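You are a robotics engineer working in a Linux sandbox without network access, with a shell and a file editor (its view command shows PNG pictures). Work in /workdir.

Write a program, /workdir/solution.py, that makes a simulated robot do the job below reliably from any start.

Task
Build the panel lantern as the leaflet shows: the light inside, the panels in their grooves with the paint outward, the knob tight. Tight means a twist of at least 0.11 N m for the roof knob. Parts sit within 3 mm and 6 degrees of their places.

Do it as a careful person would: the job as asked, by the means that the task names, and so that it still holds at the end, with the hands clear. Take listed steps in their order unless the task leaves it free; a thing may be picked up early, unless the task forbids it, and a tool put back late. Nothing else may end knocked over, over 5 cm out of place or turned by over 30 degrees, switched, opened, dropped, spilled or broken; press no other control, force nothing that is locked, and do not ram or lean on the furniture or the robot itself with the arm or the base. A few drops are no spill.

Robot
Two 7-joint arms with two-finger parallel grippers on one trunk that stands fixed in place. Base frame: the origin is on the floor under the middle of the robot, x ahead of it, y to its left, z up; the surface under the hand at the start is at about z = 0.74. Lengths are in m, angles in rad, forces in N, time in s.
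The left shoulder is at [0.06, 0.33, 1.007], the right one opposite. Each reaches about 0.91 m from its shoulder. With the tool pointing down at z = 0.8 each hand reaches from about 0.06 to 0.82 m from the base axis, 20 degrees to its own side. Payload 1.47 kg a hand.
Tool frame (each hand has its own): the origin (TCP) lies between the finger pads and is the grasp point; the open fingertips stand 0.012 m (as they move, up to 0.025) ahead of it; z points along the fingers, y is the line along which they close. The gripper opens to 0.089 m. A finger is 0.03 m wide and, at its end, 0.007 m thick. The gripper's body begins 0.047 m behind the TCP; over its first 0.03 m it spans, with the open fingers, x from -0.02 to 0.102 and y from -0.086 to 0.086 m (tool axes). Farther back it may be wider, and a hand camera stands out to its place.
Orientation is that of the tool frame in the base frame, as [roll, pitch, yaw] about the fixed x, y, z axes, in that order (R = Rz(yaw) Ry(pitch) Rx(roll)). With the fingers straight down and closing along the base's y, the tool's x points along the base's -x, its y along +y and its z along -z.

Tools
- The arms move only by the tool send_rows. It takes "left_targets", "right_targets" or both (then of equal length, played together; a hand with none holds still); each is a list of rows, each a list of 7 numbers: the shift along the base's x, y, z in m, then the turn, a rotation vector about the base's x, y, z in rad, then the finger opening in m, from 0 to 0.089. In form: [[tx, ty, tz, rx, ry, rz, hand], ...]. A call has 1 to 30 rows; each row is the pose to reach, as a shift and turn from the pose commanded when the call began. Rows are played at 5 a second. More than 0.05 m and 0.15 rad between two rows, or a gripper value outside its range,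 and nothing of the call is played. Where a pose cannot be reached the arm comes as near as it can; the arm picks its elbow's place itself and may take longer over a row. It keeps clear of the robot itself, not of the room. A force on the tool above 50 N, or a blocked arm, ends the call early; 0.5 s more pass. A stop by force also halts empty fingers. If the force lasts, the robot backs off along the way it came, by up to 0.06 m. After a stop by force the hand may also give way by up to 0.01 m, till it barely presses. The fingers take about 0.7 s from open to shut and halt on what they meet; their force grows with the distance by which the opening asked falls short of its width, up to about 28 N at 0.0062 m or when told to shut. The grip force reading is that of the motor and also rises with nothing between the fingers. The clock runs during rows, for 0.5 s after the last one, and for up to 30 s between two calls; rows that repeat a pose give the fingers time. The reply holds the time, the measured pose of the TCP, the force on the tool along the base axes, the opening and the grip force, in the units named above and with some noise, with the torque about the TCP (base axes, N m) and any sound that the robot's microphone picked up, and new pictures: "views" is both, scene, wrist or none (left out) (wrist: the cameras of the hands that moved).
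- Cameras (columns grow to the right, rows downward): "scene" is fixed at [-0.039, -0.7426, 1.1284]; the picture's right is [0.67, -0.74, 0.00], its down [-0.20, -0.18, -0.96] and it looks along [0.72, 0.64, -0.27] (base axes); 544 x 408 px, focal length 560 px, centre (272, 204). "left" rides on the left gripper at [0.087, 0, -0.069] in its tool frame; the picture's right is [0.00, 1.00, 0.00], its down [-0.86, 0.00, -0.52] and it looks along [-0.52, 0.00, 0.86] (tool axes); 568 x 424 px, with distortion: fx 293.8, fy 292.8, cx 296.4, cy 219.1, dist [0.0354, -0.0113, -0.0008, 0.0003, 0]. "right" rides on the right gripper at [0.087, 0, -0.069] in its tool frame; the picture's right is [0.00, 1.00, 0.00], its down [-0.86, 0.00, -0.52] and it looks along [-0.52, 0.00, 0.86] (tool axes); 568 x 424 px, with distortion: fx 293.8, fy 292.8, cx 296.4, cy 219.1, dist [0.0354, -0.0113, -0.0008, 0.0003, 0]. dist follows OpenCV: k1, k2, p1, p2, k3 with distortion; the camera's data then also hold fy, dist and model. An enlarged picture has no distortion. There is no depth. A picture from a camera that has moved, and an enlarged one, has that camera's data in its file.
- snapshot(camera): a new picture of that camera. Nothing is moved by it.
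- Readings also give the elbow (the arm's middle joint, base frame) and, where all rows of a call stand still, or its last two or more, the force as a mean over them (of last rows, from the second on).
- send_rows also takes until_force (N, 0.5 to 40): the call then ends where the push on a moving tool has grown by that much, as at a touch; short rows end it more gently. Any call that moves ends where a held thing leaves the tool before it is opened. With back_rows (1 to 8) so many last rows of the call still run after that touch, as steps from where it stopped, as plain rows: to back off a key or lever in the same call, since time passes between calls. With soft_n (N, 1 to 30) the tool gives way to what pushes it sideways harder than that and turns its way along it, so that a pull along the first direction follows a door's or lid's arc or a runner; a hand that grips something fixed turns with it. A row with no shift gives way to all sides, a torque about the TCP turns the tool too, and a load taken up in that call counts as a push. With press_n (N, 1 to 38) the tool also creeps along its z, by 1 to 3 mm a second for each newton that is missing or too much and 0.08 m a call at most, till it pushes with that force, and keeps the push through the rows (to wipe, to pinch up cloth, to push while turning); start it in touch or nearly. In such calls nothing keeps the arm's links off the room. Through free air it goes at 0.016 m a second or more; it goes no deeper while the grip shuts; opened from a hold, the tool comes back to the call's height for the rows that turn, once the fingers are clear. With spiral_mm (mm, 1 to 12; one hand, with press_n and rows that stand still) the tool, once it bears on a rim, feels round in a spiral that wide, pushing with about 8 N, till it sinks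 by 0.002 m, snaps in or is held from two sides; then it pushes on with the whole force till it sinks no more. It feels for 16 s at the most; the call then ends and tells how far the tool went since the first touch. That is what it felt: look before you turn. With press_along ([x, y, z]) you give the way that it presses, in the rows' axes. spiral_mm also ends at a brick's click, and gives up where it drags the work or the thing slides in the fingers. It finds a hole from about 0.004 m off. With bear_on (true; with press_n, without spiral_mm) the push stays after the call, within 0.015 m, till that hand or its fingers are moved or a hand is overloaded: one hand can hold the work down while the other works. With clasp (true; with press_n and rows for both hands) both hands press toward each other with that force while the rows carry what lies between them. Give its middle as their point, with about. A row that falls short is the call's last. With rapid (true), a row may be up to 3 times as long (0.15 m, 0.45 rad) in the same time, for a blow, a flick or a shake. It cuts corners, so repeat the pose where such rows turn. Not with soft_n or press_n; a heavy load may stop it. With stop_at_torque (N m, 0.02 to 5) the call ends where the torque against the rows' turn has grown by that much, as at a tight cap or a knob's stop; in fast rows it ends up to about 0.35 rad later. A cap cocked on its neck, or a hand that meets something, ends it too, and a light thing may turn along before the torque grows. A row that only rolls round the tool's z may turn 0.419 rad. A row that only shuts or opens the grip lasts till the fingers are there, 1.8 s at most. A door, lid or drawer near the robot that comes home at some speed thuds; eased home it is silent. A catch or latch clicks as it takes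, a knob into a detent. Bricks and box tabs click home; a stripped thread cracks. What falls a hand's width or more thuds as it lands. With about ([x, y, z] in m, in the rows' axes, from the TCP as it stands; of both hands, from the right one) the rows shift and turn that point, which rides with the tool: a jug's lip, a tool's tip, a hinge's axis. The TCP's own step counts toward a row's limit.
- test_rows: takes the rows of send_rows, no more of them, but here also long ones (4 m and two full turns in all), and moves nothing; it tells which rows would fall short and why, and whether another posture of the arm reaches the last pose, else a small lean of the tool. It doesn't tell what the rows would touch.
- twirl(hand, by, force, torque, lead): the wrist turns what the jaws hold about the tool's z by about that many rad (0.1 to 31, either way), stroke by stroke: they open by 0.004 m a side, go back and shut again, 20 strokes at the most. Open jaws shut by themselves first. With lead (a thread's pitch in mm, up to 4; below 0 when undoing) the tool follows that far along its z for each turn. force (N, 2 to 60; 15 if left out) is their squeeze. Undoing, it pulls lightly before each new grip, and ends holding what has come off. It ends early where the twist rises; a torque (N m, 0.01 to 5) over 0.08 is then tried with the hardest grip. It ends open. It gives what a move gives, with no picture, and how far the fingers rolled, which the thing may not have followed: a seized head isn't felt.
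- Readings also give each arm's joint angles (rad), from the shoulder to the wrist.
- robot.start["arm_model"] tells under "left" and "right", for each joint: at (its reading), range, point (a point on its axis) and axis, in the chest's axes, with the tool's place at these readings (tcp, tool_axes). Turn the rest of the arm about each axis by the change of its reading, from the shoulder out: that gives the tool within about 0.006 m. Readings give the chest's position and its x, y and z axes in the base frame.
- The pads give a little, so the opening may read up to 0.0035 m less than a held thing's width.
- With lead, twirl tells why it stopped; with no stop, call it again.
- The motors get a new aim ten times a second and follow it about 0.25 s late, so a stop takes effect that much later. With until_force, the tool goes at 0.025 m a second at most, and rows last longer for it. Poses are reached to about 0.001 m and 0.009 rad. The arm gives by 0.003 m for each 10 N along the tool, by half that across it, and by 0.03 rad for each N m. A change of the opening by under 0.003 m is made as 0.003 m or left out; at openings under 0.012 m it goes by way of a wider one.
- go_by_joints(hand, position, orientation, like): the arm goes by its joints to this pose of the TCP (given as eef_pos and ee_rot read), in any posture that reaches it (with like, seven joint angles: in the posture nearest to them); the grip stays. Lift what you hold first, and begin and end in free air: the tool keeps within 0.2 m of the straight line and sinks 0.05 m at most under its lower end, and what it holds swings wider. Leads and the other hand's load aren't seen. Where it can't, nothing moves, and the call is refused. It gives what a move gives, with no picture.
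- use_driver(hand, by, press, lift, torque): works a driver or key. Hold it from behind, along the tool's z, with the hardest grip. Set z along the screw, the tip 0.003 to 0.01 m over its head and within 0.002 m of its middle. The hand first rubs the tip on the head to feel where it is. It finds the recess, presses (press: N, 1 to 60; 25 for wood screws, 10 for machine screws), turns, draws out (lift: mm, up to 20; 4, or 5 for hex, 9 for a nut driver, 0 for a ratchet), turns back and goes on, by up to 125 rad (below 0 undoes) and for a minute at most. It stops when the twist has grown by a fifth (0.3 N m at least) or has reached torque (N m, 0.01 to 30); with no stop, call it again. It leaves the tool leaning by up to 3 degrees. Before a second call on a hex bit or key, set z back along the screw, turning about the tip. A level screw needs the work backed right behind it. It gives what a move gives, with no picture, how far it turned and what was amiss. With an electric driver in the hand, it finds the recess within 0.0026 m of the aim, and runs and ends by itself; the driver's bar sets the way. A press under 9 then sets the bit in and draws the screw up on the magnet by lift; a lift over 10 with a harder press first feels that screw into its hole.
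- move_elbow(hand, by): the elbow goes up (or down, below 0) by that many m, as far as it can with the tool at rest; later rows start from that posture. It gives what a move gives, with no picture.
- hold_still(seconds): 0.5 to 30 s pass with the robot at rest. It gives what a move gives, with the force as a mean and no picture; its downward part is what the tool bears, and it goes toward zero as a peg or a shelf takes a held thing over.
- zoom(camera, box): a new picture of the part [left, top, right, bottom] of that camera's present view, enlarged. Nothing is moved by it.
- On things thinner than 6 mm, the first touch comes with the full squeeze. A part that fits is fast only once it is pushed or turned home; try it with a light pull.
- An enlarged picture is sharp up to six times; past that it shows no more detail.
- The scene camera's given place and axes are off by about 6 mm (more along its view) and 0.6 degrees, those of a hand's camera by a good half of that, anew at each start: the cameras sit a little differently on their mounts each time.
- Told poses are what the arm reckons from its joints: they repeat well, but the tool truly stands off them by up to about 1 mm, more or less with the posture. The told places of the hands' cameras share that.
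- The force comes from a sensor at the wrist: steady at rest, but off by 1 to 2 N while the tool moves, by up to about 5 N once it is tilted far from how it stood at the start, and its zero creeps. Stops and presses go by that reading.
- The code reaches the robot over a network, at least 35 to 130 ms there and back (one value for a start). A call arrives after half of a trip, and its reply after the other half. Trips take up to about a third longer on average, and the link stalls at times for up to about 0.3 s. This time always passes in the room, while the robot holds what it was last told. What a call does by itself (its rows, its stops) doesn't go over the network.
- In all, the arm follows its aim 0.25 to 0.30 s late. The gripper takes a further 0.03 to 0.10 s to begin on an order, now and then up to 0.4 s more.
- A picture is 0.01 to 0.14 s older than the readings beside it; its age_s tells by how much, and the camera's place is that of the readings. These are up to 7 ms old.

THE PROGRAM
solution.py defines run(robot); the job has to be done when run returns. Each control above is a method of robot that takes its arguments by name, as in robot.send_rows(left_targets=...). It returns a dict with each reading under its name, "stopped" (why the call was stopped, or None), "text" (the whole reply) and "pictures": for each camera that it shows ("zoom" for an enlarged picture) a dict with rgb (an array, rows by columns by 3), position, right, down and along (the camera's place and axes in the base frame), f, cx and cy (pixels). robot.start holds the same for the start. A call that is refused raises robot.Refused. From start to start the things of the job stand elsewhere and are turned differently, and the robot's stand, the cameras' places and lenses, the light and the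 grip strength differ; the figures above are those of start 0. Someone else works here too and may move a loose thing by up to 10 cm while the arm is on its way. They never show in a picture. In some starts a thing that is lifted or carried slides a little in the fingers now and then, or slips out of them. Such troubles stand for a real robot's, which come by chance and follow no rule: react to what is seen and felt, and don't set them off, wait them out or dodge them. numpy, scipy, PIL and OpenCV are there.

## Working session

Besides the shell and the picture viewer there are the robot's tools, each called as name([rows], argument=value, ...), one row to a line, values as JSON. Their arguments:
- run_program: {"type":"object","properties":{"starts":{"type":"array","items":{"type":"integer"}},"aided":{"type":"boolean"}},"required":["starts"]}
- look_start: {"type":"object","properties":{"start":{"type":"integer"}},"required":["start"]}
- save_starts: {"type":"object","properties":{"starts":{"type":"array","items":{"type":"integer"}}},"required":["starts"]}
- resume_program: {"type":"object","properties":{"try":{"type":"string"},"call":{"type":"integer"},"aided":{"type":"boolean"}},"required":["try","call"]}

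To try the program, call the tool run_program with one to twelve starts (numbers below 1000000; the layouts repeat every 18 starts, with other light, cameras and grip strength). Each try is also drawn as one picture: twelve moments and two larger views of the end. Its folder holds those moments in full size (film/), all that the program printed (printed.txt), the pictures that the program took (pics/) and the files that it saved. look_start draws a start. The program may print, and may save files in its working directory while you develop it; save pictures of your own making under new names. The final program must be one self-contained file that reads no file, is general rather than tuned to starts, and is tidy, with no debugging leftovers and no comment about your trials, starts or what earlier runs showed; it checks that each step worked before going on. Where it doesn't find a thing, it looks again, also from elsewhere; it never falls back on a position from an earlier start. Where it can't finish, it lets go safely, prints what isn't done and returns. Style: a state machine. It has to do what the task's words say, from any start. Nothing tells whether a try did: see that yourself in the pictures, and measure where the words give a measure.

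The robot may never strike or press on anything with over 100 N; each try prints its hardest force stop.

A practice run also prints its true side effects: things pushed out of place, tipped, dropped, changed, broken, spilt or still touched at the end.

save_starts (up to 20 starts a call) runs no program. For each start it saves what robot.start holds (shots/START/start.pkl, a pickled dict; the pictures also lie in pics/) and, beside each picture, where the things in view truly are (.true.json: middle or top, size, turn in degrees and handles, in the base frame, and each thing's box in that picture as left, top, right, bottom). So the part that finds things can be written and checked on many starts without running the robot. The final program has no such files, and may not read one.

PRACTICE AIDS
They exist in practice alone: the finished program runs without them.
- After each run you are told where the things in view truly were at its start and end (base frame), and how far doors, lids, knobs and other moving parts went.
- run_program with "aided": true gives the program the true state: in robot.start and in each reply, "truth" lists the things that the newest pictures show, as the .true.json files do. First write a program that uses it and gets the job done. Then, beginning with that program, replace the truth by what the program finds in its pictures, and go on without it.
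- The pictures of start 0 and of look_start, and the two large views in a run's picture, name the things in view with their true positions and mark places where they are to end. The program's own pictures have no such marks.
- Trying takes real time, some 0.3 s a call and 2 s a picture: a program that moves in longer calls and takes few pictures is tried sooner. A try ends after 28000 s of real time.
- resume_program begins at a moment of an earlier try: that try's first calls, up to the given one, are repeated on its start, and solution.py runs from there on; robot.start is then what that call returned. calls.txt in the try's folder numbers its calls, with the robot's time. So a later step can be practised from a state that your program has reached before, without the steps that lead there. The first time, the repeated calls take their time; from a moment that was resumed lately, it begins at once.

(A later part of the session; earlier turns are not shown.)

```bash
cd /workdir && cat src/35_stereo.py src/40_arm.py
```

```text
# ---------------------------------------------------------------- parts that lie anyhow

def point_cloud(shots):
    """Points on edges and textures above the table, each with its way to the eye.

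    They come from a middle picture and two opposite pairs round it.
    """
    middle, size, eye = shots[0], tuple(shots[0].size), shots[0].eye
    logs = [cv2.GaussianBlur(np.log(shot.rgb + 12), (0, 0), 0.8) for shot in shots]
    detail = [image - cv2.GaussianBlur(image, (0, 0), 2.4) for image in logs]
    steep = np.linalg.norm([cv2.Sobel(logs[0], -1, *way) for way in ((1, 0), (0, 1))], axis=(0, 3))
    rows, columns = np.nonzero((steep > 0.3) & (steep > 1.15 * cv2.blur(steep, (7, 7))))

    def at_depth(pixels, depth):
        return carry(eye, np.column_stack([(pixels - middle.centre) / middle.focal, np.ones(len(pixels))]) * depth)

    corners, depths, costs = np.float32([(0, 0), (size[0], 0), size, (0, size[1])]), 1 / np.arange(2.2, 8.5, 0.028), []
    for depth in depths:
        misses = []
        for shot, image in zip(shots[1:], detail[1:]):
            warp = cv2.getPerspectiveTransform(np.float32(shot.project(at_depth(corners, depth))), corners)
            miss = cv2.absdiff(cv2.warpPerspective(image, warp, size), detail[0])
            misses.append(cv2.blur(miss, (7, 7))[rows, columns].sum(1))
        costs.append(np.minimum(*misses[:2]) + np.minimum(*misses[2:]))
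    costs = gaussian_filter1d(np.array(costs), 0.8, axis=0)
    best = costs.argmin(0)
    rival = np.where(np.abs(np.arange(len(depths))[:, None] - best) > 10, costs, np.inf).min(0)
    points = at_depth(np.column_stack([columns, rows]), depths[best, None])
    points = points[(costs.min(0) < 0.72 * rival) & (points[:, 2] > TABLE_Z + 2.2 * MM) & middle.sees(points, ())]
    points = points[np.unique(np.floor(points / (2.5 * MM)), axis=0, return_index=True)[1]]
    return np.stack([points, eye[:3, 3] - points], 1)


def clumps(cloud, link=7 * MM, least=10):
    """The parts of a cloud that hang together, the largest first."""
    if len(cloud) < least:
        return []
    tree = KDTree(cloud[:, 0])
    _, labels = connected_components(tree.sparse_distance_matrix(tree, link))
    return sorted((cloud[labels == k] for k in np.flatnonzero(np.bincount(labels) >= least)), key=len, reverse=True)


@functools.cache
def marks(shape):
    """Where a shape shows in a point cloud, each place with the normals of the two faces at it."""
    out = [(point + along * k * MM, one, other) for point, along, one, other in shape.edges for k in (-2, 0, 2)]
    for radius, low, high in shape.drums:
        out += [(radius * np.array([x, y, 0]) + z * UP, (x, y, 0.3), (x, y, -0.3))
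                for x, y in circle(1, int(radius / 0.4 / MM)) for z in np.arange(low, high + MM, 2.5 * MM)]
    if shape is PANEL:
        out += [(np.array([x, -2, z]) * MM, (0, -1, 0), (0, -1, 0))
                for x in range(-33, 34, 3) for z in range(4, 85, 3) if np.hypot(x, z - 48) > 14]
    return np.array(out, float)


def poses_in(clump, shape, most=4):
    """Poses that lay the shape's marks on a clump of points, the best first, by closest points from many starts."""
    dice, model, count = np.random.default_rng(0), marks(shape), 400
    (points, sights), tree = dice.permutation(clump)[:120].transpose(1, 0, 2), KDTree(model[:, 0])
    turns = Rotation.random(count, random_state=0).as_matrix()
    places = points.mean(0) - turns @ model[:, 0].mean(0) + dice.normal(size=(count, 3)) * 0.3 * shape.radius
    for blur in np.geomspace(12, 1.5, 40) * MM:
        misses, nearest = tree.query((points - places[:, None]) @ turns)
        facing = (model[nearest, 1:] * (sights @ turns)[:, :, None]).sum(3).max(2) > 0
        weights = (0.02 + facing) / (1 + (misses / blur) ** 2) ** 2
        shares, matches = weights[..., None] / weights.sum(1)[:, None, None], model[nearest, 0]
        here, there = (shares * points).sum(1), (shares * matches).sum(1)
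        u, _, v = np.linalg.svd((shares * (points - here[:, None])).transpose(0, 2, 1) @ (matches - there[:, None]))
        u[..., 2] *= np.linalg.det(u @ v)[:, None]
        turns = u @ v
        places = here - (turns @ there[..., None])[..., 0]
        places[:, 2] = np.maximum(places[:, 2], TABLE_Z - MM - (turns[:, 2] @ model[::7, 0].T).min(1))
        keep = np.argsort(-weights.sum(1))[:max(80, int(0.94 * len(turns)))]
        turns, places = turns[keep], places[keep]
    out = []
    for turn, place in zip(turns, places):
        m = pose(place, Rotation.from_matrix(turn).as_rotvec())
        if len(out) < most and not any(alike(shape, m, other, 4 * MM) for other in out):
            out.append(m)
    return out


def alike(shape, a, b, within):
    """Whether a shape fills the same room at both poses, the same end up."""
    axis = [(0, 0, 0), (0, 0, shape.height)]
    return (np.abs(carry(a, axis) - carry(b, axis)).max() < within
            and (not shape.period or distance_to(carry(a, shape.skin[::5]), b, shape.solids).max() < within))


def lookalikes(shape, m):
    """The poses that are easily taken for m: turned end for end, and about the shape's own axis."""
    middle = upright(0, 0, shape.solids[0, :, 2].mean() if shape in (POST, PANEL, LIGHT, ROOF) else shape.height / 2)
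    flips = [np.eye(4), middle @ pose(turn=(0, np.pi, 0)) @ inverse(middle)]
    return [m @ flip @ upright(0, 0, 0, k * QUARTER) for flip in flips for k in range(4 if shape is POST else 1)]

# ---------------------------------------------------------------- arms

class Link:
    """The robot and its newest readings."""

    def __init__(self, robot):
        self.robot = robot
        self.readings = robot.start

    def call(self, name, **arguments):
        try:
            reply = getattr(self.robot, name)(**arguments)
        except self.robot.Refused as refusal:
            raise Trouble(f'{name} was refused: {refusal}') from None
        if 'left_eef_pos' in reply:
            self.readings = reply
        return reply


Posture = collections.namedtuple('Posture', 'spare twist bend')


class Arm:
    OPEN = 0.089
    UPPER, FORE = 0.2977, 0.3512
    SPAN = 0.646            # shoulder to wrist, all but stretched
    TOOL = 0.2467           # wrist to TCP, along the tool
    CRANK = 0.076           # wrist to TCP, across the tool
    MOST_TWIST = 2.45       # of the last joint

    def __init__(self, link, side):
        self.link, self.side = link, side
        self.sign = 1 if side == 'left' else -1
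        start = link.robot.start
        self.shoulder = np.add(start['chest position'], start['arm_model'][side]['point'][0])
        self.lens = {key: start['pictures'][side][key] for key in ('f', 'cx', 'cy')}
        self.picture_size = np.array(start['pictures'][side]['rgb'].shape[1::-1])
        self.camera = inverse(self.pose) @ camera_pose(start['pictures'][side])
        self.mount = np.eye(4)          # the camera's true pose in its told frame
        self.calibrated = self.parked = False
        self.table_colour = None
        self.dice = np.random.default_rng(0)
        self.opening = self.OPEN
        self.aim = self.pose            # the commanded pose

    def reading(self, name):
        return np.array(self.link.readings[f'{self.side}_{name}'])

    @property
    def pose(self):
        m = pose(self.reading('eef_pos'))
        m[:3, :3] = Rotation.from_euler('xyz', self.reading('ee_rot')).as_matrix()
        return m

    @property
    def gap(self):
        return float(self.reading('finger_gap'))

    def bearing(self, place):
        return np.arctan2(place[1] - self.shoulder[1], place[0] - self.shoulder[0])

    def posture(self, m):
        """With the elbow on top: the reach left over, the last joint's twist and the wrist's downward bend."""
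        line = m[:3, 3] - self.TOOL * m[:3, 2] - self.shoulder
        x, y, z = line @ m[:3, :3]
        wrist = line - self.CRANK * m[:3, :2] @ (x, y) / np.hypot(x, y)
        span, level = length(wrist), np.hypot(*wrist[:2])
        corner = np.arccos(np.clip((span ** 2 + self.FORE ** 2 - self.UPPER ** 2) / (2 * span * self.FORE), -1, 1))
        forearm_dip = corner + 0.22 - np.arctan2(wrist[2], level)
        tool_dip = np.arctan2(-m[2, 2], m[:2, 2] @ wrist[:2] / level)
        return Posture(self.SPAN - span, np.arctan2(y, x), tool_dip - forearm_dip)

    def reaches(self, m, spare=0.0):
        posture = self.posture(m)
        return posture.spare >= spare and abs(posture.twist) <= self.MOST_TWIST

    @property
    def wound_up(self):
        """Whether the elbow or the wrist has wandered far from its usual posture."""
        joints = self.reading('joint angles')
        return np.abs(joints[[0, 2, 4]]).max() > 1.8 or joints[5] < 0

    def inward(self, m):
        way = (self.shoulder - m[:3, 3]) * (1, 1, 0)
        return way / length(way)

    def drawn_in(self, m, spare=0.008):
        """The pose, moved level toward the shoulder as far as the reach needs."""
        for step in np.arange(0, 0.3, 0.004):
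            nearer = shifted(m, step * self.inward(m))
            if self.posture(nearer).spare >= spare:
                return nearer
        raise Trouble('a pose is out of reach')

    def line(self, a, b, step, turn_step=0.13):
        """Poses from a to b, turning the way round that the last joint allows."""
        first, last = tool_angles(a), tool_angles(b)
        for angles, m in ((first, a), (last, b)):
            bearing = self.bearing(m[:3, 3])
            angles[0] = bearing + wrap(angles[0] - bearing)
        way = b[:3, 3] - a[:3, 3]
        count = int(max(1, np.ceil(length(way) / step - 0.01), np.ceil(length(last - first) / turn_step)))
        return [tool_pose(a[:3, 3] + way * k / count, *(first + (last - first) * k / count))
                for k in range(1, count + 1)]

    def play(self, path, opening=None, **options):
        """Goes through the poses; returns why it stopped early, or None."""
        if opening is not None:
            self.opening = float(np.clip(opening, 0, self.OPEN))
        while path:
            rows = []
            for m in path[:30]:
                turn = turn_between(self.aim, m)
                if rows and length(turn) > 2.8:
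                    break
                rows.append([float(v) for v in (*(m[:3, 3] - self.aim[:3, 3]), *turn, self.opening)])
            reply = self.link.call('send_rows', **{f'{self.side}_targets': rows}, **options)
            asked, got = path[len(rows) - 1], self.pose
            astray = length((got - asked)[:3, 3]) > 2.5 * MM or length(turn_between(asked, got)) > 0.016
            self.aim = got if astray or reply['stopped'] else asked
            if reply['stopped']:
                return reply['stopped']
            path = path[len(rows):]
        return None

    def path(self, goals, step):
        return [m for a, b in zip([self.aim, *goals], goals) for m in self.line(a, b, step)]

    def move(self, *goals, step=0.035):
        """Goes through free air by way of the goals and comes to rest."""
        stopped = self.play(self.path(goals, step) + [goals[-1]])
        if stopped or length(self.pose[:3, 3] - goals[-1][:3, 3]) > 4 * MM:
            raise Trouble(f'the {self.side} hand did not arrive: {stopped or "out of reach"}')

    def feel(self, *goals, force, step=5 * MM):
        """Goes slowly by way of the goals; tells whether a touch stopped it."""
        before, way = self.reading('contact_force'), (goals[-1] - self.aim)[:3, 3]
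        stopped = self.play(self.path(goals, step), until_force=force)
        if stopped and 'left the tool' in stopped:
            raise Trouble(f'the {self.side} hand lost what it held')
        if (before - self.reading('contact_force')) @ way > 0.75 * force * length(way):
            self.aim, stopped = self.pose, 'a touch at the very end'
        return stopped is not None

    def home_in(self, goal, points, tolerance):
        """Brings points (in the tool frame) to where they are at the goal, seen from above.

        The arm takes poses only in steps of about 1 mm and half a degree, but tells them more finely.
        So poses near the goal are tried until one is good.
        """
        middle, bias = pose(carry(goal, points).mean(0)), np.zeros(3)
        for attempt in range(16):
            miss = (carry(self.pose, points) - carry(goal, points)) * (1, 1, 0)
            if abs(self.pose[2, 3] - goal[2, 3]) < 1.2 * MM and np.abs(miss).max() < tolerance * (1 + attempt / 20):
                return
            bias += 0.4 * miss.mean(0) * (attempt > 0)
            lean = pose(turn=self.dice.uniform(-0.35, 0.35, 3) * DEG * (attempt > 0))
            near = shifted(middle @ lean @ inverse(middle) @ goal, -bias)
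            self.move(shifted(near, self.dice.uniform((-1, -1, 1), (1, 1, 2)) * MM), near)

    def set_fingers(self, opening):
        self.play([self.aim], opening)

    def twirl(self, by, torque):
        """Turns what the jaws hold along an M8 thread; tells whether the twist rose to the torque."""
        stopped = self.link.call('twirl', hand=self.side, by=by, lead=float(1.25 * np.sign(by)), torque=torque)['stopped']
        self.aim, self.opening = self.pose, self.gap
        return stopped is not None and 'twist' in stopped

    def unwind(self, goal):
        """Goes to the goal by the joints, into the posture with the elbow on top."""
        bearing = self.bearing(goal[:3, 3])
        bend = -0.9 if is_level(goal) else 1.3
        like = [-self.sign * bearing, 0.1, 0, 1.8, 0, bend, self.sign * wrap(tool_angles(goal)[0] - bearing)]
        self.link.call('go_by_joints', hand=self.side, position=goal[:3, 3].tolist(), like=[float(v) for v in like],
                       orientation=Rotation.from_matrix(goal[:3, :3]).as_euler('xyz').tolist())
        self.aim = self.pose

    def snapshot(self):
        return Shot(self.link.call('snapshot', camera=self.side)['pictures'][self.side], self)

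    def zoom(self, points, margin=10):
        """An enlarged picture that holds the points."""
        local = carry(inverse(self.pose @ self.camera @ self.mount), points)
        pixels = local[:, :2] / np.maximum(local[:, 2:], 0.01) * self.lens['f'] + (self.lens['cx'], self.lens['cy'])
        low, high = (np.clip(p, 0, self.picture_size) for p in (pixels.min(0) - margin, pixels.max(0) + margin))
        size = self.picture_size * max(((high - low) / self.picture_size).max(), 0.2)
        low = np.clip((low + high - size) / 2, 0, self.picture_size - size)
        reply = self.link.call('zoom', camera=self.side, box=[int(v) for v in (*low, *(low + size))])
        return Shot(reply['pictures']['zoom'], self)

    def looking_at(self, point, heading, tilt, distance):
        """The tool pose that has the point in the middle of the picture, or above it where the wrist bends no further."""
        eye = point - distance * (tool_pose(point, heading, tilt) @ self.camera)[:3, 2]
        for less in np.arange(0, 26, 5) * DEG:
            m = tool_pose(point, heading, tilt - less)
            m = shifted(m, eye - (m @ self.camera)[:3, 3])
            if self.posture(m).bend > 0.2:
                break
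        return m
```

```bash
cd /workdir && cat src/50_bench.py src/60_plan.py
```

```text
# ---------------------------------------------------------------- the bench

class Bench:
    """Where everything is, and how much room is left between the things."""

    def __init__(self):
        loose = [Thing(shape, np.eye(4)) for shape in (BASE, ROOF, PANEL_BLOCK, POST_BLOCK, LIGHT, KNOB, LEAFLET)]
        self.base, self.roof, self.panel_block, self.post_block, self.light, self.knob, self.leaflet = loose
        self.posts = [Thing(POST, m, self.post_block) for m in POST_HOLES]
        self.panels = [Thing(PANEL, m, self.panel_block) for m in PANEL_SLOTS]
        self.all = loose + self.posts + self.panels
        self.parts = [self.light, self.roof, self.knob] + self.posts + self.panels
        self.lost = set(loose)
        self.fallen = set()     # those of the lost that may lie anyhow
        self.table = None       # its outline

    def things(self, but=()):
        """All whose place is known."""
        return [t for t in self.all if t not in self.lost and t.carrier not in self.lost and t not in but]

    def lose(self, part):
        part.ride_with(None)
        self.lost.add(part)
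        self.fallen.add(part)

    def gaps(self, points, but=(), most=0.03):
        """The distance from each point to the nearest thing, up to `most`."""
        gaps = np.full(len(points), most)
        for thing in self.things(but):
            m, solids = thing.pose, thing.shape.solids
            local = carry(inverse(m), points)
            near = ((local > solids[:, 0].min(0) - most) & (local < solids[:, 1].max(0) + most)).all(1)
            if near.any():
                gaps[near] = np.minimum(gaps[near], distance_to(points[near], m, solids))
        return gaps

    def room(self, points, but=(), most=0.03):
        return self.gaps(points, but, most).min()

    def is_free(self, points, part):
        """Which points of a hand have room beside them, and a little under them."""
        return (self.gaps(points + 1.7 * MM * UP, [part], 3 * MM) >= 2 * MM) & (points[:, 2] > TABLE_Z + 0.3 * MM)

    def free_height(self):
        """Above it nothing stands but the leaflet."""
        tops = [t.points[:, 2].max() for t in self.things([self.leaflet]) if not isinstance(t.carrier, Arm)]
        return max(tops + [TABLE_Z + 0.125]) + 0.018

    def inside_table(self, points):
        return min(cv2.pointPolygonTest(self.table, (float(x), float(y)), True) for x, y in points[:, :2])

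    def outline_table(self, shots):
        plane = grid(np.arange(0.3, 0.95, 0.003), np.arange(-0.7, 0.5, 0.003), TABLE_Z)
        green = 0
        for shot in shots:
            pixels = shot.project(plane)
            green = green | (shot.sample(shot.colours['table'], pixels) > 0.7) & shot.inside(pixels)
        green = cv2.morphologyEx(green.astype(np.uint8), cv2.MORPH_OPEN, np.ones((9, 9)))
        count, patches, stats, _ = cv2.connectedComponentsWithStats(green)
        if count < 2:
            raise Trouble('the table is not seen')
        largest = patches == 1 + stats[1:, cv2.CC_STAT_AREA].argmax()
        self.table = cv2.convexHull(plane[largest][:, :2].astype(np.float32))

    def fit(self, shots, thing, slack=ON_TABLE, reach=3 * MM):
        """Fits a thing near its known pose; the base and the roof count as one with all that is built on them."""
        riders = [t for t in self.all if t.rides_on(thing) and thing.shape in (BASE, ROOF)]
        shape = thing.shape.joined([(t.shape, inverse(thing.pose) @ t.expected) for t in riders if t.seat is not None])
        leans = (0, 1.4, -1.4, 2.8, -2.8, 4.2, -4.2) if shape is PANEL else [0]      # its edges lie close together
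        guesses = [thing.expected @ pose(turn=(lean * DEG, 0, 0)) for lean in leans]
        level = inverse(shifted(thing.pose, -thing.place))
        return best_fit(shots, shape, guesses, slack, self.things(riders + [thing]), reach, level)

    def refit(self, shots, thing, *limits, share=0.6):
        """Corrects a thing's pose by the pictures; tells whether they show it there."""
        result = self.fit(shots, thing, *limits)
        if result.share >= share and result.count >= 12:
            thing.pose = result.pose
            return True
        return False

    def find(self, shots, thing, low=(0.4, -0.6), high=(0.9, 0.36)):
        """Looks for a loose thing between two corners; tells whether it was found."""
        shape, before, options = thing.shape, thing.pose, []
        self.lost.discard(thing)
        riders = [t for t in self.all if t.carrier is thing]
        if thing is self.leaflet:
            options = [(score, m) for m, score in
                       search(shots, shape, (0.7, -0.3), (0.95, 0.3), np.arange(-20, 21, 2) * DEG, 1) if score > 0.4]
        else:
            probes = [(colour, np.round(carry(t.local, p), 3)) for t in riders for colour, p in t.shape.probes]
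            for m, score in search(shots, shape, low, high, most=5, more_probes=probes):
                if shape.period:
                    m = m @ upright(0, 0, 0, -shape.period * round(wrap(yaw_of(m) - yaw_of(before)) / shape.period))
                thing.pose = m
                if score < 0.3 or self.room(thing.points, riders + [thing, self.leaflet]) < -0.009:
                    continue
                for reach in (3 * MM, 7 * MM):
                    result = self.fit(shots, thing, ON_TABLE, reach)
                    if result.share >= 0.6 and result.count >= 0.25 * len(shape.edges) and score * result.share > 0.3:
                        options.append((score * result.share, result.pose))
        thing.pose = max(options, key=lambda option: option[0])[1] if options else before
        if not options:
            self.lost.add(thing)
        return bool(options)

    def unexplained(self, cloud):
        """The points of a cloud that lie over the table and belong to no known thing."""
        clear = (self.gaps(cloud[:, 0]) > 3.3 * MM) & (cloud[:, 0, 2] < TABLE_Z + 0.18)
        if self.leaflet not in self.lost:
            clear &= distance_to(cloud[:, 0], self.leaflet.pose, LEAFLET.solids) > 0.012
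        return cloud[[bool(ok) and self.inside_table(point[None]) > -0.02 for ok, point in zip(clear, cloud[:, 0])]]

    def locate(self, part, shots, cloud, hunches):
        """The merit and the pose of the best explanation of a cloud and its pictures by a lost part."""
        shape, things = part.shape, self.things()

        def judge(guess):
            m, share, count = fit(shots, shape, guess, freedom(3, 3, 3, 4, 4, 4), things, 3 * MM, pose(shape.middle))
            if (any(t.shape is shape and length(t.middle - carry(m, shape.middle)) < 7 * MM for t in things)
                    or carry(m, shape.skin)[:, 2].min() < TABLE_Z - 4 * MM):
                return 0.0, m
            covered = (np.abs(distance_to(cloud[:, 0], m, shape.solids)) < 2.5 * MM).sum()
            return share * count / (count + 60) * (covered + 5) / (covered + 15), m

        guesses = hunches + [m for clump in clumps(cloud)[:4] for m in poses_in(clump, shape)]
        if not guesses:
            return 0.0, None
        merit, best = max(map(judge, guesses), key=lambda option: option[0])
        return max(map(judge, lookalikes(shape, best)), key=lambda option: option[0]) if merit > 0.3 else (merit, best)

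# ---------------------------------------------------------------- planning

class Move:
    """A part on its way to a seat: a pose in the frame of `host`, or on the table if that is None."""

    def __init__(self, part, arm, grasp, host, seat, entry):
        self.part, self.arm, self.grasp, self.host, self.seat, self.entry = part, arm, grasp, host, seat, entry
        self.tries = 0                      # at the seat
        self.is_first = True                # no trouble has come up yet
        self.gauged = False                 # whether a touch has told how far the part hangs down
        self.goal = None                    # the tool's pose once the part is seated

    @property
    def is_empty(self):
        return self.arm.gap < self.grasp.width - 3.6 * MM

    @property
    def target(self):
        return self.host.pose @ self.seat if self.host else self.seat


class Planner:
    def __init__(self, bench, arms):
        self.bench, self.arms = bench, arms

    def roomy(self, arm, m, body):
        """The pose, drawn toward the shoulder until it is in reach and the body is clear of the leaflet."""
        m, leaflet = arm.drawn_in(m), self.bench.leaflet
        while leaflet not in self.bench.lost and distance_to(
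                carry(m, body[::3]), leaflet.pose, leaflet.shape.solids).min() < 0.012:
            m = shifted(m, 0.006 * arm.inward(m))
        return m

    def way_up(self, arm, m, body):
        """Poses that lead from m up until the body (points in the tool frame) is above all things."""
        rise = self.bench.free_height() - carry(m, body)[:, 2].min()
        if rise <= 0:
            return []
        return [arm.drawn_in(shifted(m, UP * h), 0.003) for h in np.linspace(0, rise, int(rise / 0.03) + 2)[1:]]

    def route(self, arm, goal, body):
        """Two lists of poses from where the hand is to the goal: up and across above all things, then down."""
        up, down = self.way_up(arm, arm.aim, body), self.way_up(arm, goal, body)[::-1] + [goal]
        across = arm.line(([arm.aim] + up)[-1], down[0], 0.035)
        return up + [self.roomy(arm, m, body) for m in across[:-1]] + down[:1], down[1:]

    def vantage(self, arm, point, turn=0.0, tilt=30 * DEG, distance=0.22):
        """A pose above all things from which the camera sees the point."""
        m, body = arm.looking_at(point, arm.bearing(point) + turn, tilt, distance), hand_skin(arm.opening)
        return self.roomy(arm, shifted(m, UP * max(0, self.bench.free_height() - carry(m, body)[:, 2].min())), body)

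    @staticmethod
    def strain(arm, m, rise, may_be_level=False):
        """How awkward it is for the arm to work between a pose and `rise` above it."""
        if is_level(m):
            aside = wrap(tool_angles(m)[0] - arm.bearing(m[:3, 3]))
            fits = may_be_level and m[2, 0] > 0.8 and m[2, 2] < 0.05 and abs(aside) < 75 * DEG
            return 1 + m[2, 2] + 0.3 * aside ** 2 if fits and length(m[:3, 3] - arm.shoulder) < 0.75 else np.inf
        low, high = arm.posture(m), arm.posture(shifted(m, UP * rise))
        spare = min(low.spare, high.spare)
        if spare < 0.004 or abs(low.twist) > arm.MOST_TWIST or low.bend < 0.05:
            return np.inf
        return 0.06 * low.twist ** 2 + 15 * max(0, 0.03 - spare) + 3 * max(0, 0.3 - low.bend)

    def is_clear(self, arm, part, grasp, m, entry, margin):
        """Whether there is room at a tool pose and up from it: for the hand, and beyond `entry` for the part."""
        hand = np.concatenate([hand_skin(grasp.opening), skin(finger_boxes(grasp.width))])
        load = carry(inverse(grasp.tool), part.shape.skin)
        near = [shifted(m, step * way_back(m)) for step in (0, 0.015, 0.03)]
        return all(self.bench.is_free(carry(tool, hand), part).all()
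                   and (tool[2, 3] - m[2, 3] < entry + 0.014 or self.bench.room(carry(tool, load), [part]) > margin)
                   for tool in near + self.way_up(arm, near[-1], np.concatenate([hand, load])))

    def best_move(self, part, choices, host, seats, entry):
        """The easiest way to take the part to a seat, or None; seats(arm, grasp) lists costs and seats."""
        held, options = part.carrier in self.arms, []
        for arm, (index, grasp) in itertools.product([part.carrier] if held else self.arms, enumerate(choices)):
            pick = 0 if held else self.strain(arm, part.pose @ grasp.tool, 0.025) + grasp.cost
            for cost, seat in seats(arm, grasp) if pick < np.inf else ():
                move = Move(part, arm, grasp, host, seat, entry)
                cost += pick + self.strain(arm, move.target @ grasp.tool, entry + 0.012, host is self.bench.panel_block)
                if cost < np.inf:
                    options.append((cost, index, move))
        can_pick = functools.cache(lambda arm, k: held or self.is_clear(
            arm, part, choices[k], part.pose @ choices[k].tool, 0.016, -1.8 * MM))
        fits_in = (move for _, index, move in sorted(options, key=lambda option: option[0]) if can_pick(move.arm, index))
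        return next((move for move in itertools.islice(fits_in, 300) if self.is_clear(
            move.arm, part, move.grasp, move.target @ move.grasp.tool, entry, 2 * MM)), None)

    def move_in(self, part, host, seat):
        """A move that builds the part in."""
        turns = np.arange(0, 2 * np.pi - 0.01, part.shape.period or 30 * DEG)
        seats = [(0, seat @ upright(0, 0, 0, turn)) for turn in turns]
        return self.best_move(part, FOR_BUILDING[part.shape], host, lambda *_: seats, ENTRY[part.shape])

    def grasps_anyhow(self, part):
        """Ways to take a part as it lies, each with as much of it between the pads as there is room for."""
        m, shape, out = part.pose, part.shape, []
        level = upright(0, 0, 0, 0 if shape.period else np.arctan2(m[2, 1], m[2, 0]))
        shifts = np.array([(aside, 0, depth) for depth in range(-12, 15) for aside in (0, 5, -5, 10, -10)]) * MM
        for family, (places, *sizes) in enumerate(FOR_MOVING[shape]):
            width, opening, half = np.array(sizes) * MM
            tips = np.array([(x * MM, side * (gap / 2 + out), tip_ahead(gap)) for out in (7 * MM, 0)
                             for gap in (width, opening) for x in (-15, 0, 15) for side in (1, -1)]) + shifts[:, None]
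            solids = np.concatenate([HAND_BOXES, finger_boxes(opening)])
            for pads, tilt in itertools.product(level @ places, np.arange(-180, 180, 10) * DEG):
                tool = tool_at(pads, width, tilt, 0)
                if (m @ tool)[2, 2] > -0.55:
                    continue
                free = self.bench.is_free(carry(m @ tool, tips.reshape(-1, 3)), part).reshape(len(shifts), -1).all(1)
                free &= distance_to(tips[:, :12].reshape(-1, 3), inverse(tool), shape.solids).reshape(-1, 12).min(1) > MM
                axis = carry(inverse(tool) @ pads, np.linspace(-half, half, 25)[:, None] * UP) - shifts[:, None]
                behind_tips = tip_ahead(width) - axis[..., 2]
                held = ((np.abs(axis[..., 0]) < 14 * MM) & (behind_tips > 0) & (behind_tips < 0.03)).mean(1)
                merit = free * held * (1 + 30 * np.minimum(shifts[:, 2], half / 2) - 10 * np.abs(shifts[:, 0]))
                best = merit.argmax()
                tool = tool @ pose(shifts[best])
                if merit[best] > 0.15 and distance_to(shape.skin, tool, solids).min() > 0.5 * MM:
                    cost = 0.2 * family + 2 * (1 + (m @ tool)[2, 2]) + (m @ tool)[2, 1] ** 2 + 1.2 * (1.3 - merit[best])
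                    out.append(Grasp(tool, pads, width, opening, 2 * half * held[best], freedom(2, 1.5, 2, 1, 3, 1), cost))
        return out

    def free_spots(self, part, arm, keep_off):
        """Costs and places of a few spots on the table, near the part and with room round them."""
        bench, radius = self.bench, max(part.shape.radius, part.shape.height / 2)
        places = grid(np.arange(0.42, 0.72, 0.02), np.arange(-0.56, 0.34, 0.02), TABLE_Z).reshape(-1, 3)
        rooms = np.minimum(bench.gaps(places + 0.01 * UP, [part], 0.2),
                           np.linalg.norm((places[:, None] - keep_off)[..., :2], axis=2).min(1, initial=1)) - radius
        spots = []
        for place, room in zip(places, rooms):
            edge = bench.inside_table(place[None]) - radius
            if room > 0.01 and edge > 0.005 and length((place - arm.shoulder)[:2]) < 0.63:
                cramped = max(0, 0.06 - room) + max(0, 0.04 - edge)
                spots.append((2 * length((place - part.middle)[:2]) + 10 * cramped, place))
        chosen = []
        for cost, place in sorted(spots, key=lambda spot: spot[0]):
            if len(chosen) < 3 and all(length(place - other) > 0.05 for _, other in chosen):
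                chosen.append((cost, place))
        return chosen

    def move_aside(self, part, grasp=None, keep_off=np.zeros((0, 3)), slots=True):
        """A move that leaves the part upright where it is easy to take, or else lying so that it can be stood up."""
        shape, choices = part.shape, [grasp] if grasp else self.grasps_anyhow(part)
        spots = {arm: self.free_spots(part, arm, keep_off) for arm in self.arms}

        def in_slots(*_):
            return [(0, m @ upright(0, 0, 0, turn)) for m in PANEL_SLOTS for turn in (0, np.pi)]

        def standing(arm, _):
            return [(cost, upright(*place, yaw)) for cost, place in spots[arm] for yaw in np.arange(12) * 30 * DEG]

        def leaning(arm, grasp):
            rolls = (35, -35) if grasp.width < 0.01 else [0]
            for tilt, roll in itertools.product((0, 25, -25, 55, -55), rolls):
                m = tool_pose((0, 0, 0), 0, tilt * DEG, roll * DEG) @ inverse(grasp.tool)
                lowest = min(carry(m, shape.skin)[:, 2].min(),
                             carry(m @ grasp.tool, hand_skin(grasp.width))[:, 2].min() - 0.5 * MM)
                m = shifted(m, carry(m, shape.middle) * (-1, -1, 0) - lowest * UP)
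                for (cost, place), turn in itertools.product(spots[arm], np.arange(-120, 121, 40) * DEG):
                    if lean_of(m) < RIGHTS_ITSELF[shape]:
                        cost += 2 * lean_of(m)
                    else:
                        cost += 4 + 3 * abs(lean_of(m) - QUARTER) + abs(wrap(np.arctan2(m[1, 2], m[0, 2]) + turn))
                    yield cost, upright(*place, arm.bearing(place) + turn) @ m

        if shape is PANEL:
            move = slots and self.best_move(part, choices, self.bench.panel_block, in_slots, 14 * MM)
        else:
            move = self.best_move(part, choices, None, standing, 4 * MM)
        return move or self.best_move(part, choices, None, leaning, 4 * MM)

    def base_spare(self, m):
        """The reach left over for building on a base at this pose."""
        panel_arm = min(self.arms, key=lambda arm: length(self.bench.panel_block.place - arm.shoulder))
        top = m[2, 3] + 0.215
        spares = [arm.posture(tool_pose((*m[:2, 3], top - 0.02), 0)).spare for arm in self.arms]
        return min(spares + [panel_arm.posture(tool_pose((*(m @ seat)[:2, 3], top), 0)).spare for seat in PANEL_SEATS])

    def base_path(self):
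        """The shortest way to slide the base to where both arms can build on it, as places 1 cm apart."""
        bench, step = self.bench, 0.005
        base, small = bench.base, [bench.light, bench.knob]
        movable = [t for t in bench.all if t is base or t.carrier is base or t in small]
        outline = carry(base.pose, skin(boxes((-64, 64, -64, 64, 10, 10)), 10 * MM))
        corners = carry(base.pose, np.array([(*c, 0) for c in rectangle(64, 64)]) * MM)
        queue, done = [(0.0, [(0, 0)])], set()
        while queue:
            cost, path = heapq.heappop(queue)
            if path[-1] in done or cost > 0.4:
                continue
            done.add(path[-1])
            by = np.array([*path[-1], 0]) * step
            room = bench.room(outline + by, movable)
            if len(path) > 1 and (room < 0.002 or bench.inside_table(corners + by) < 0.003):
                continue
            if room > 0.012 and self.base_spare(shifted(base.pose, by)) > 0.016:
                return [base.place + np.array([*cell, 0]) * step for cell in path]
            for i, j in itertools.product((-1, 0, 1), repeat=2):
                further = step * np.hypot(i, j) * (1 + 150 * max(0, 0.014 - room))
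                heapq.heappush(queue, (cost + further, path + [(path[-1][0] + i, path[-1][1] + j)]))
        raise Trouble('there is no room to bring the base within reach')
```

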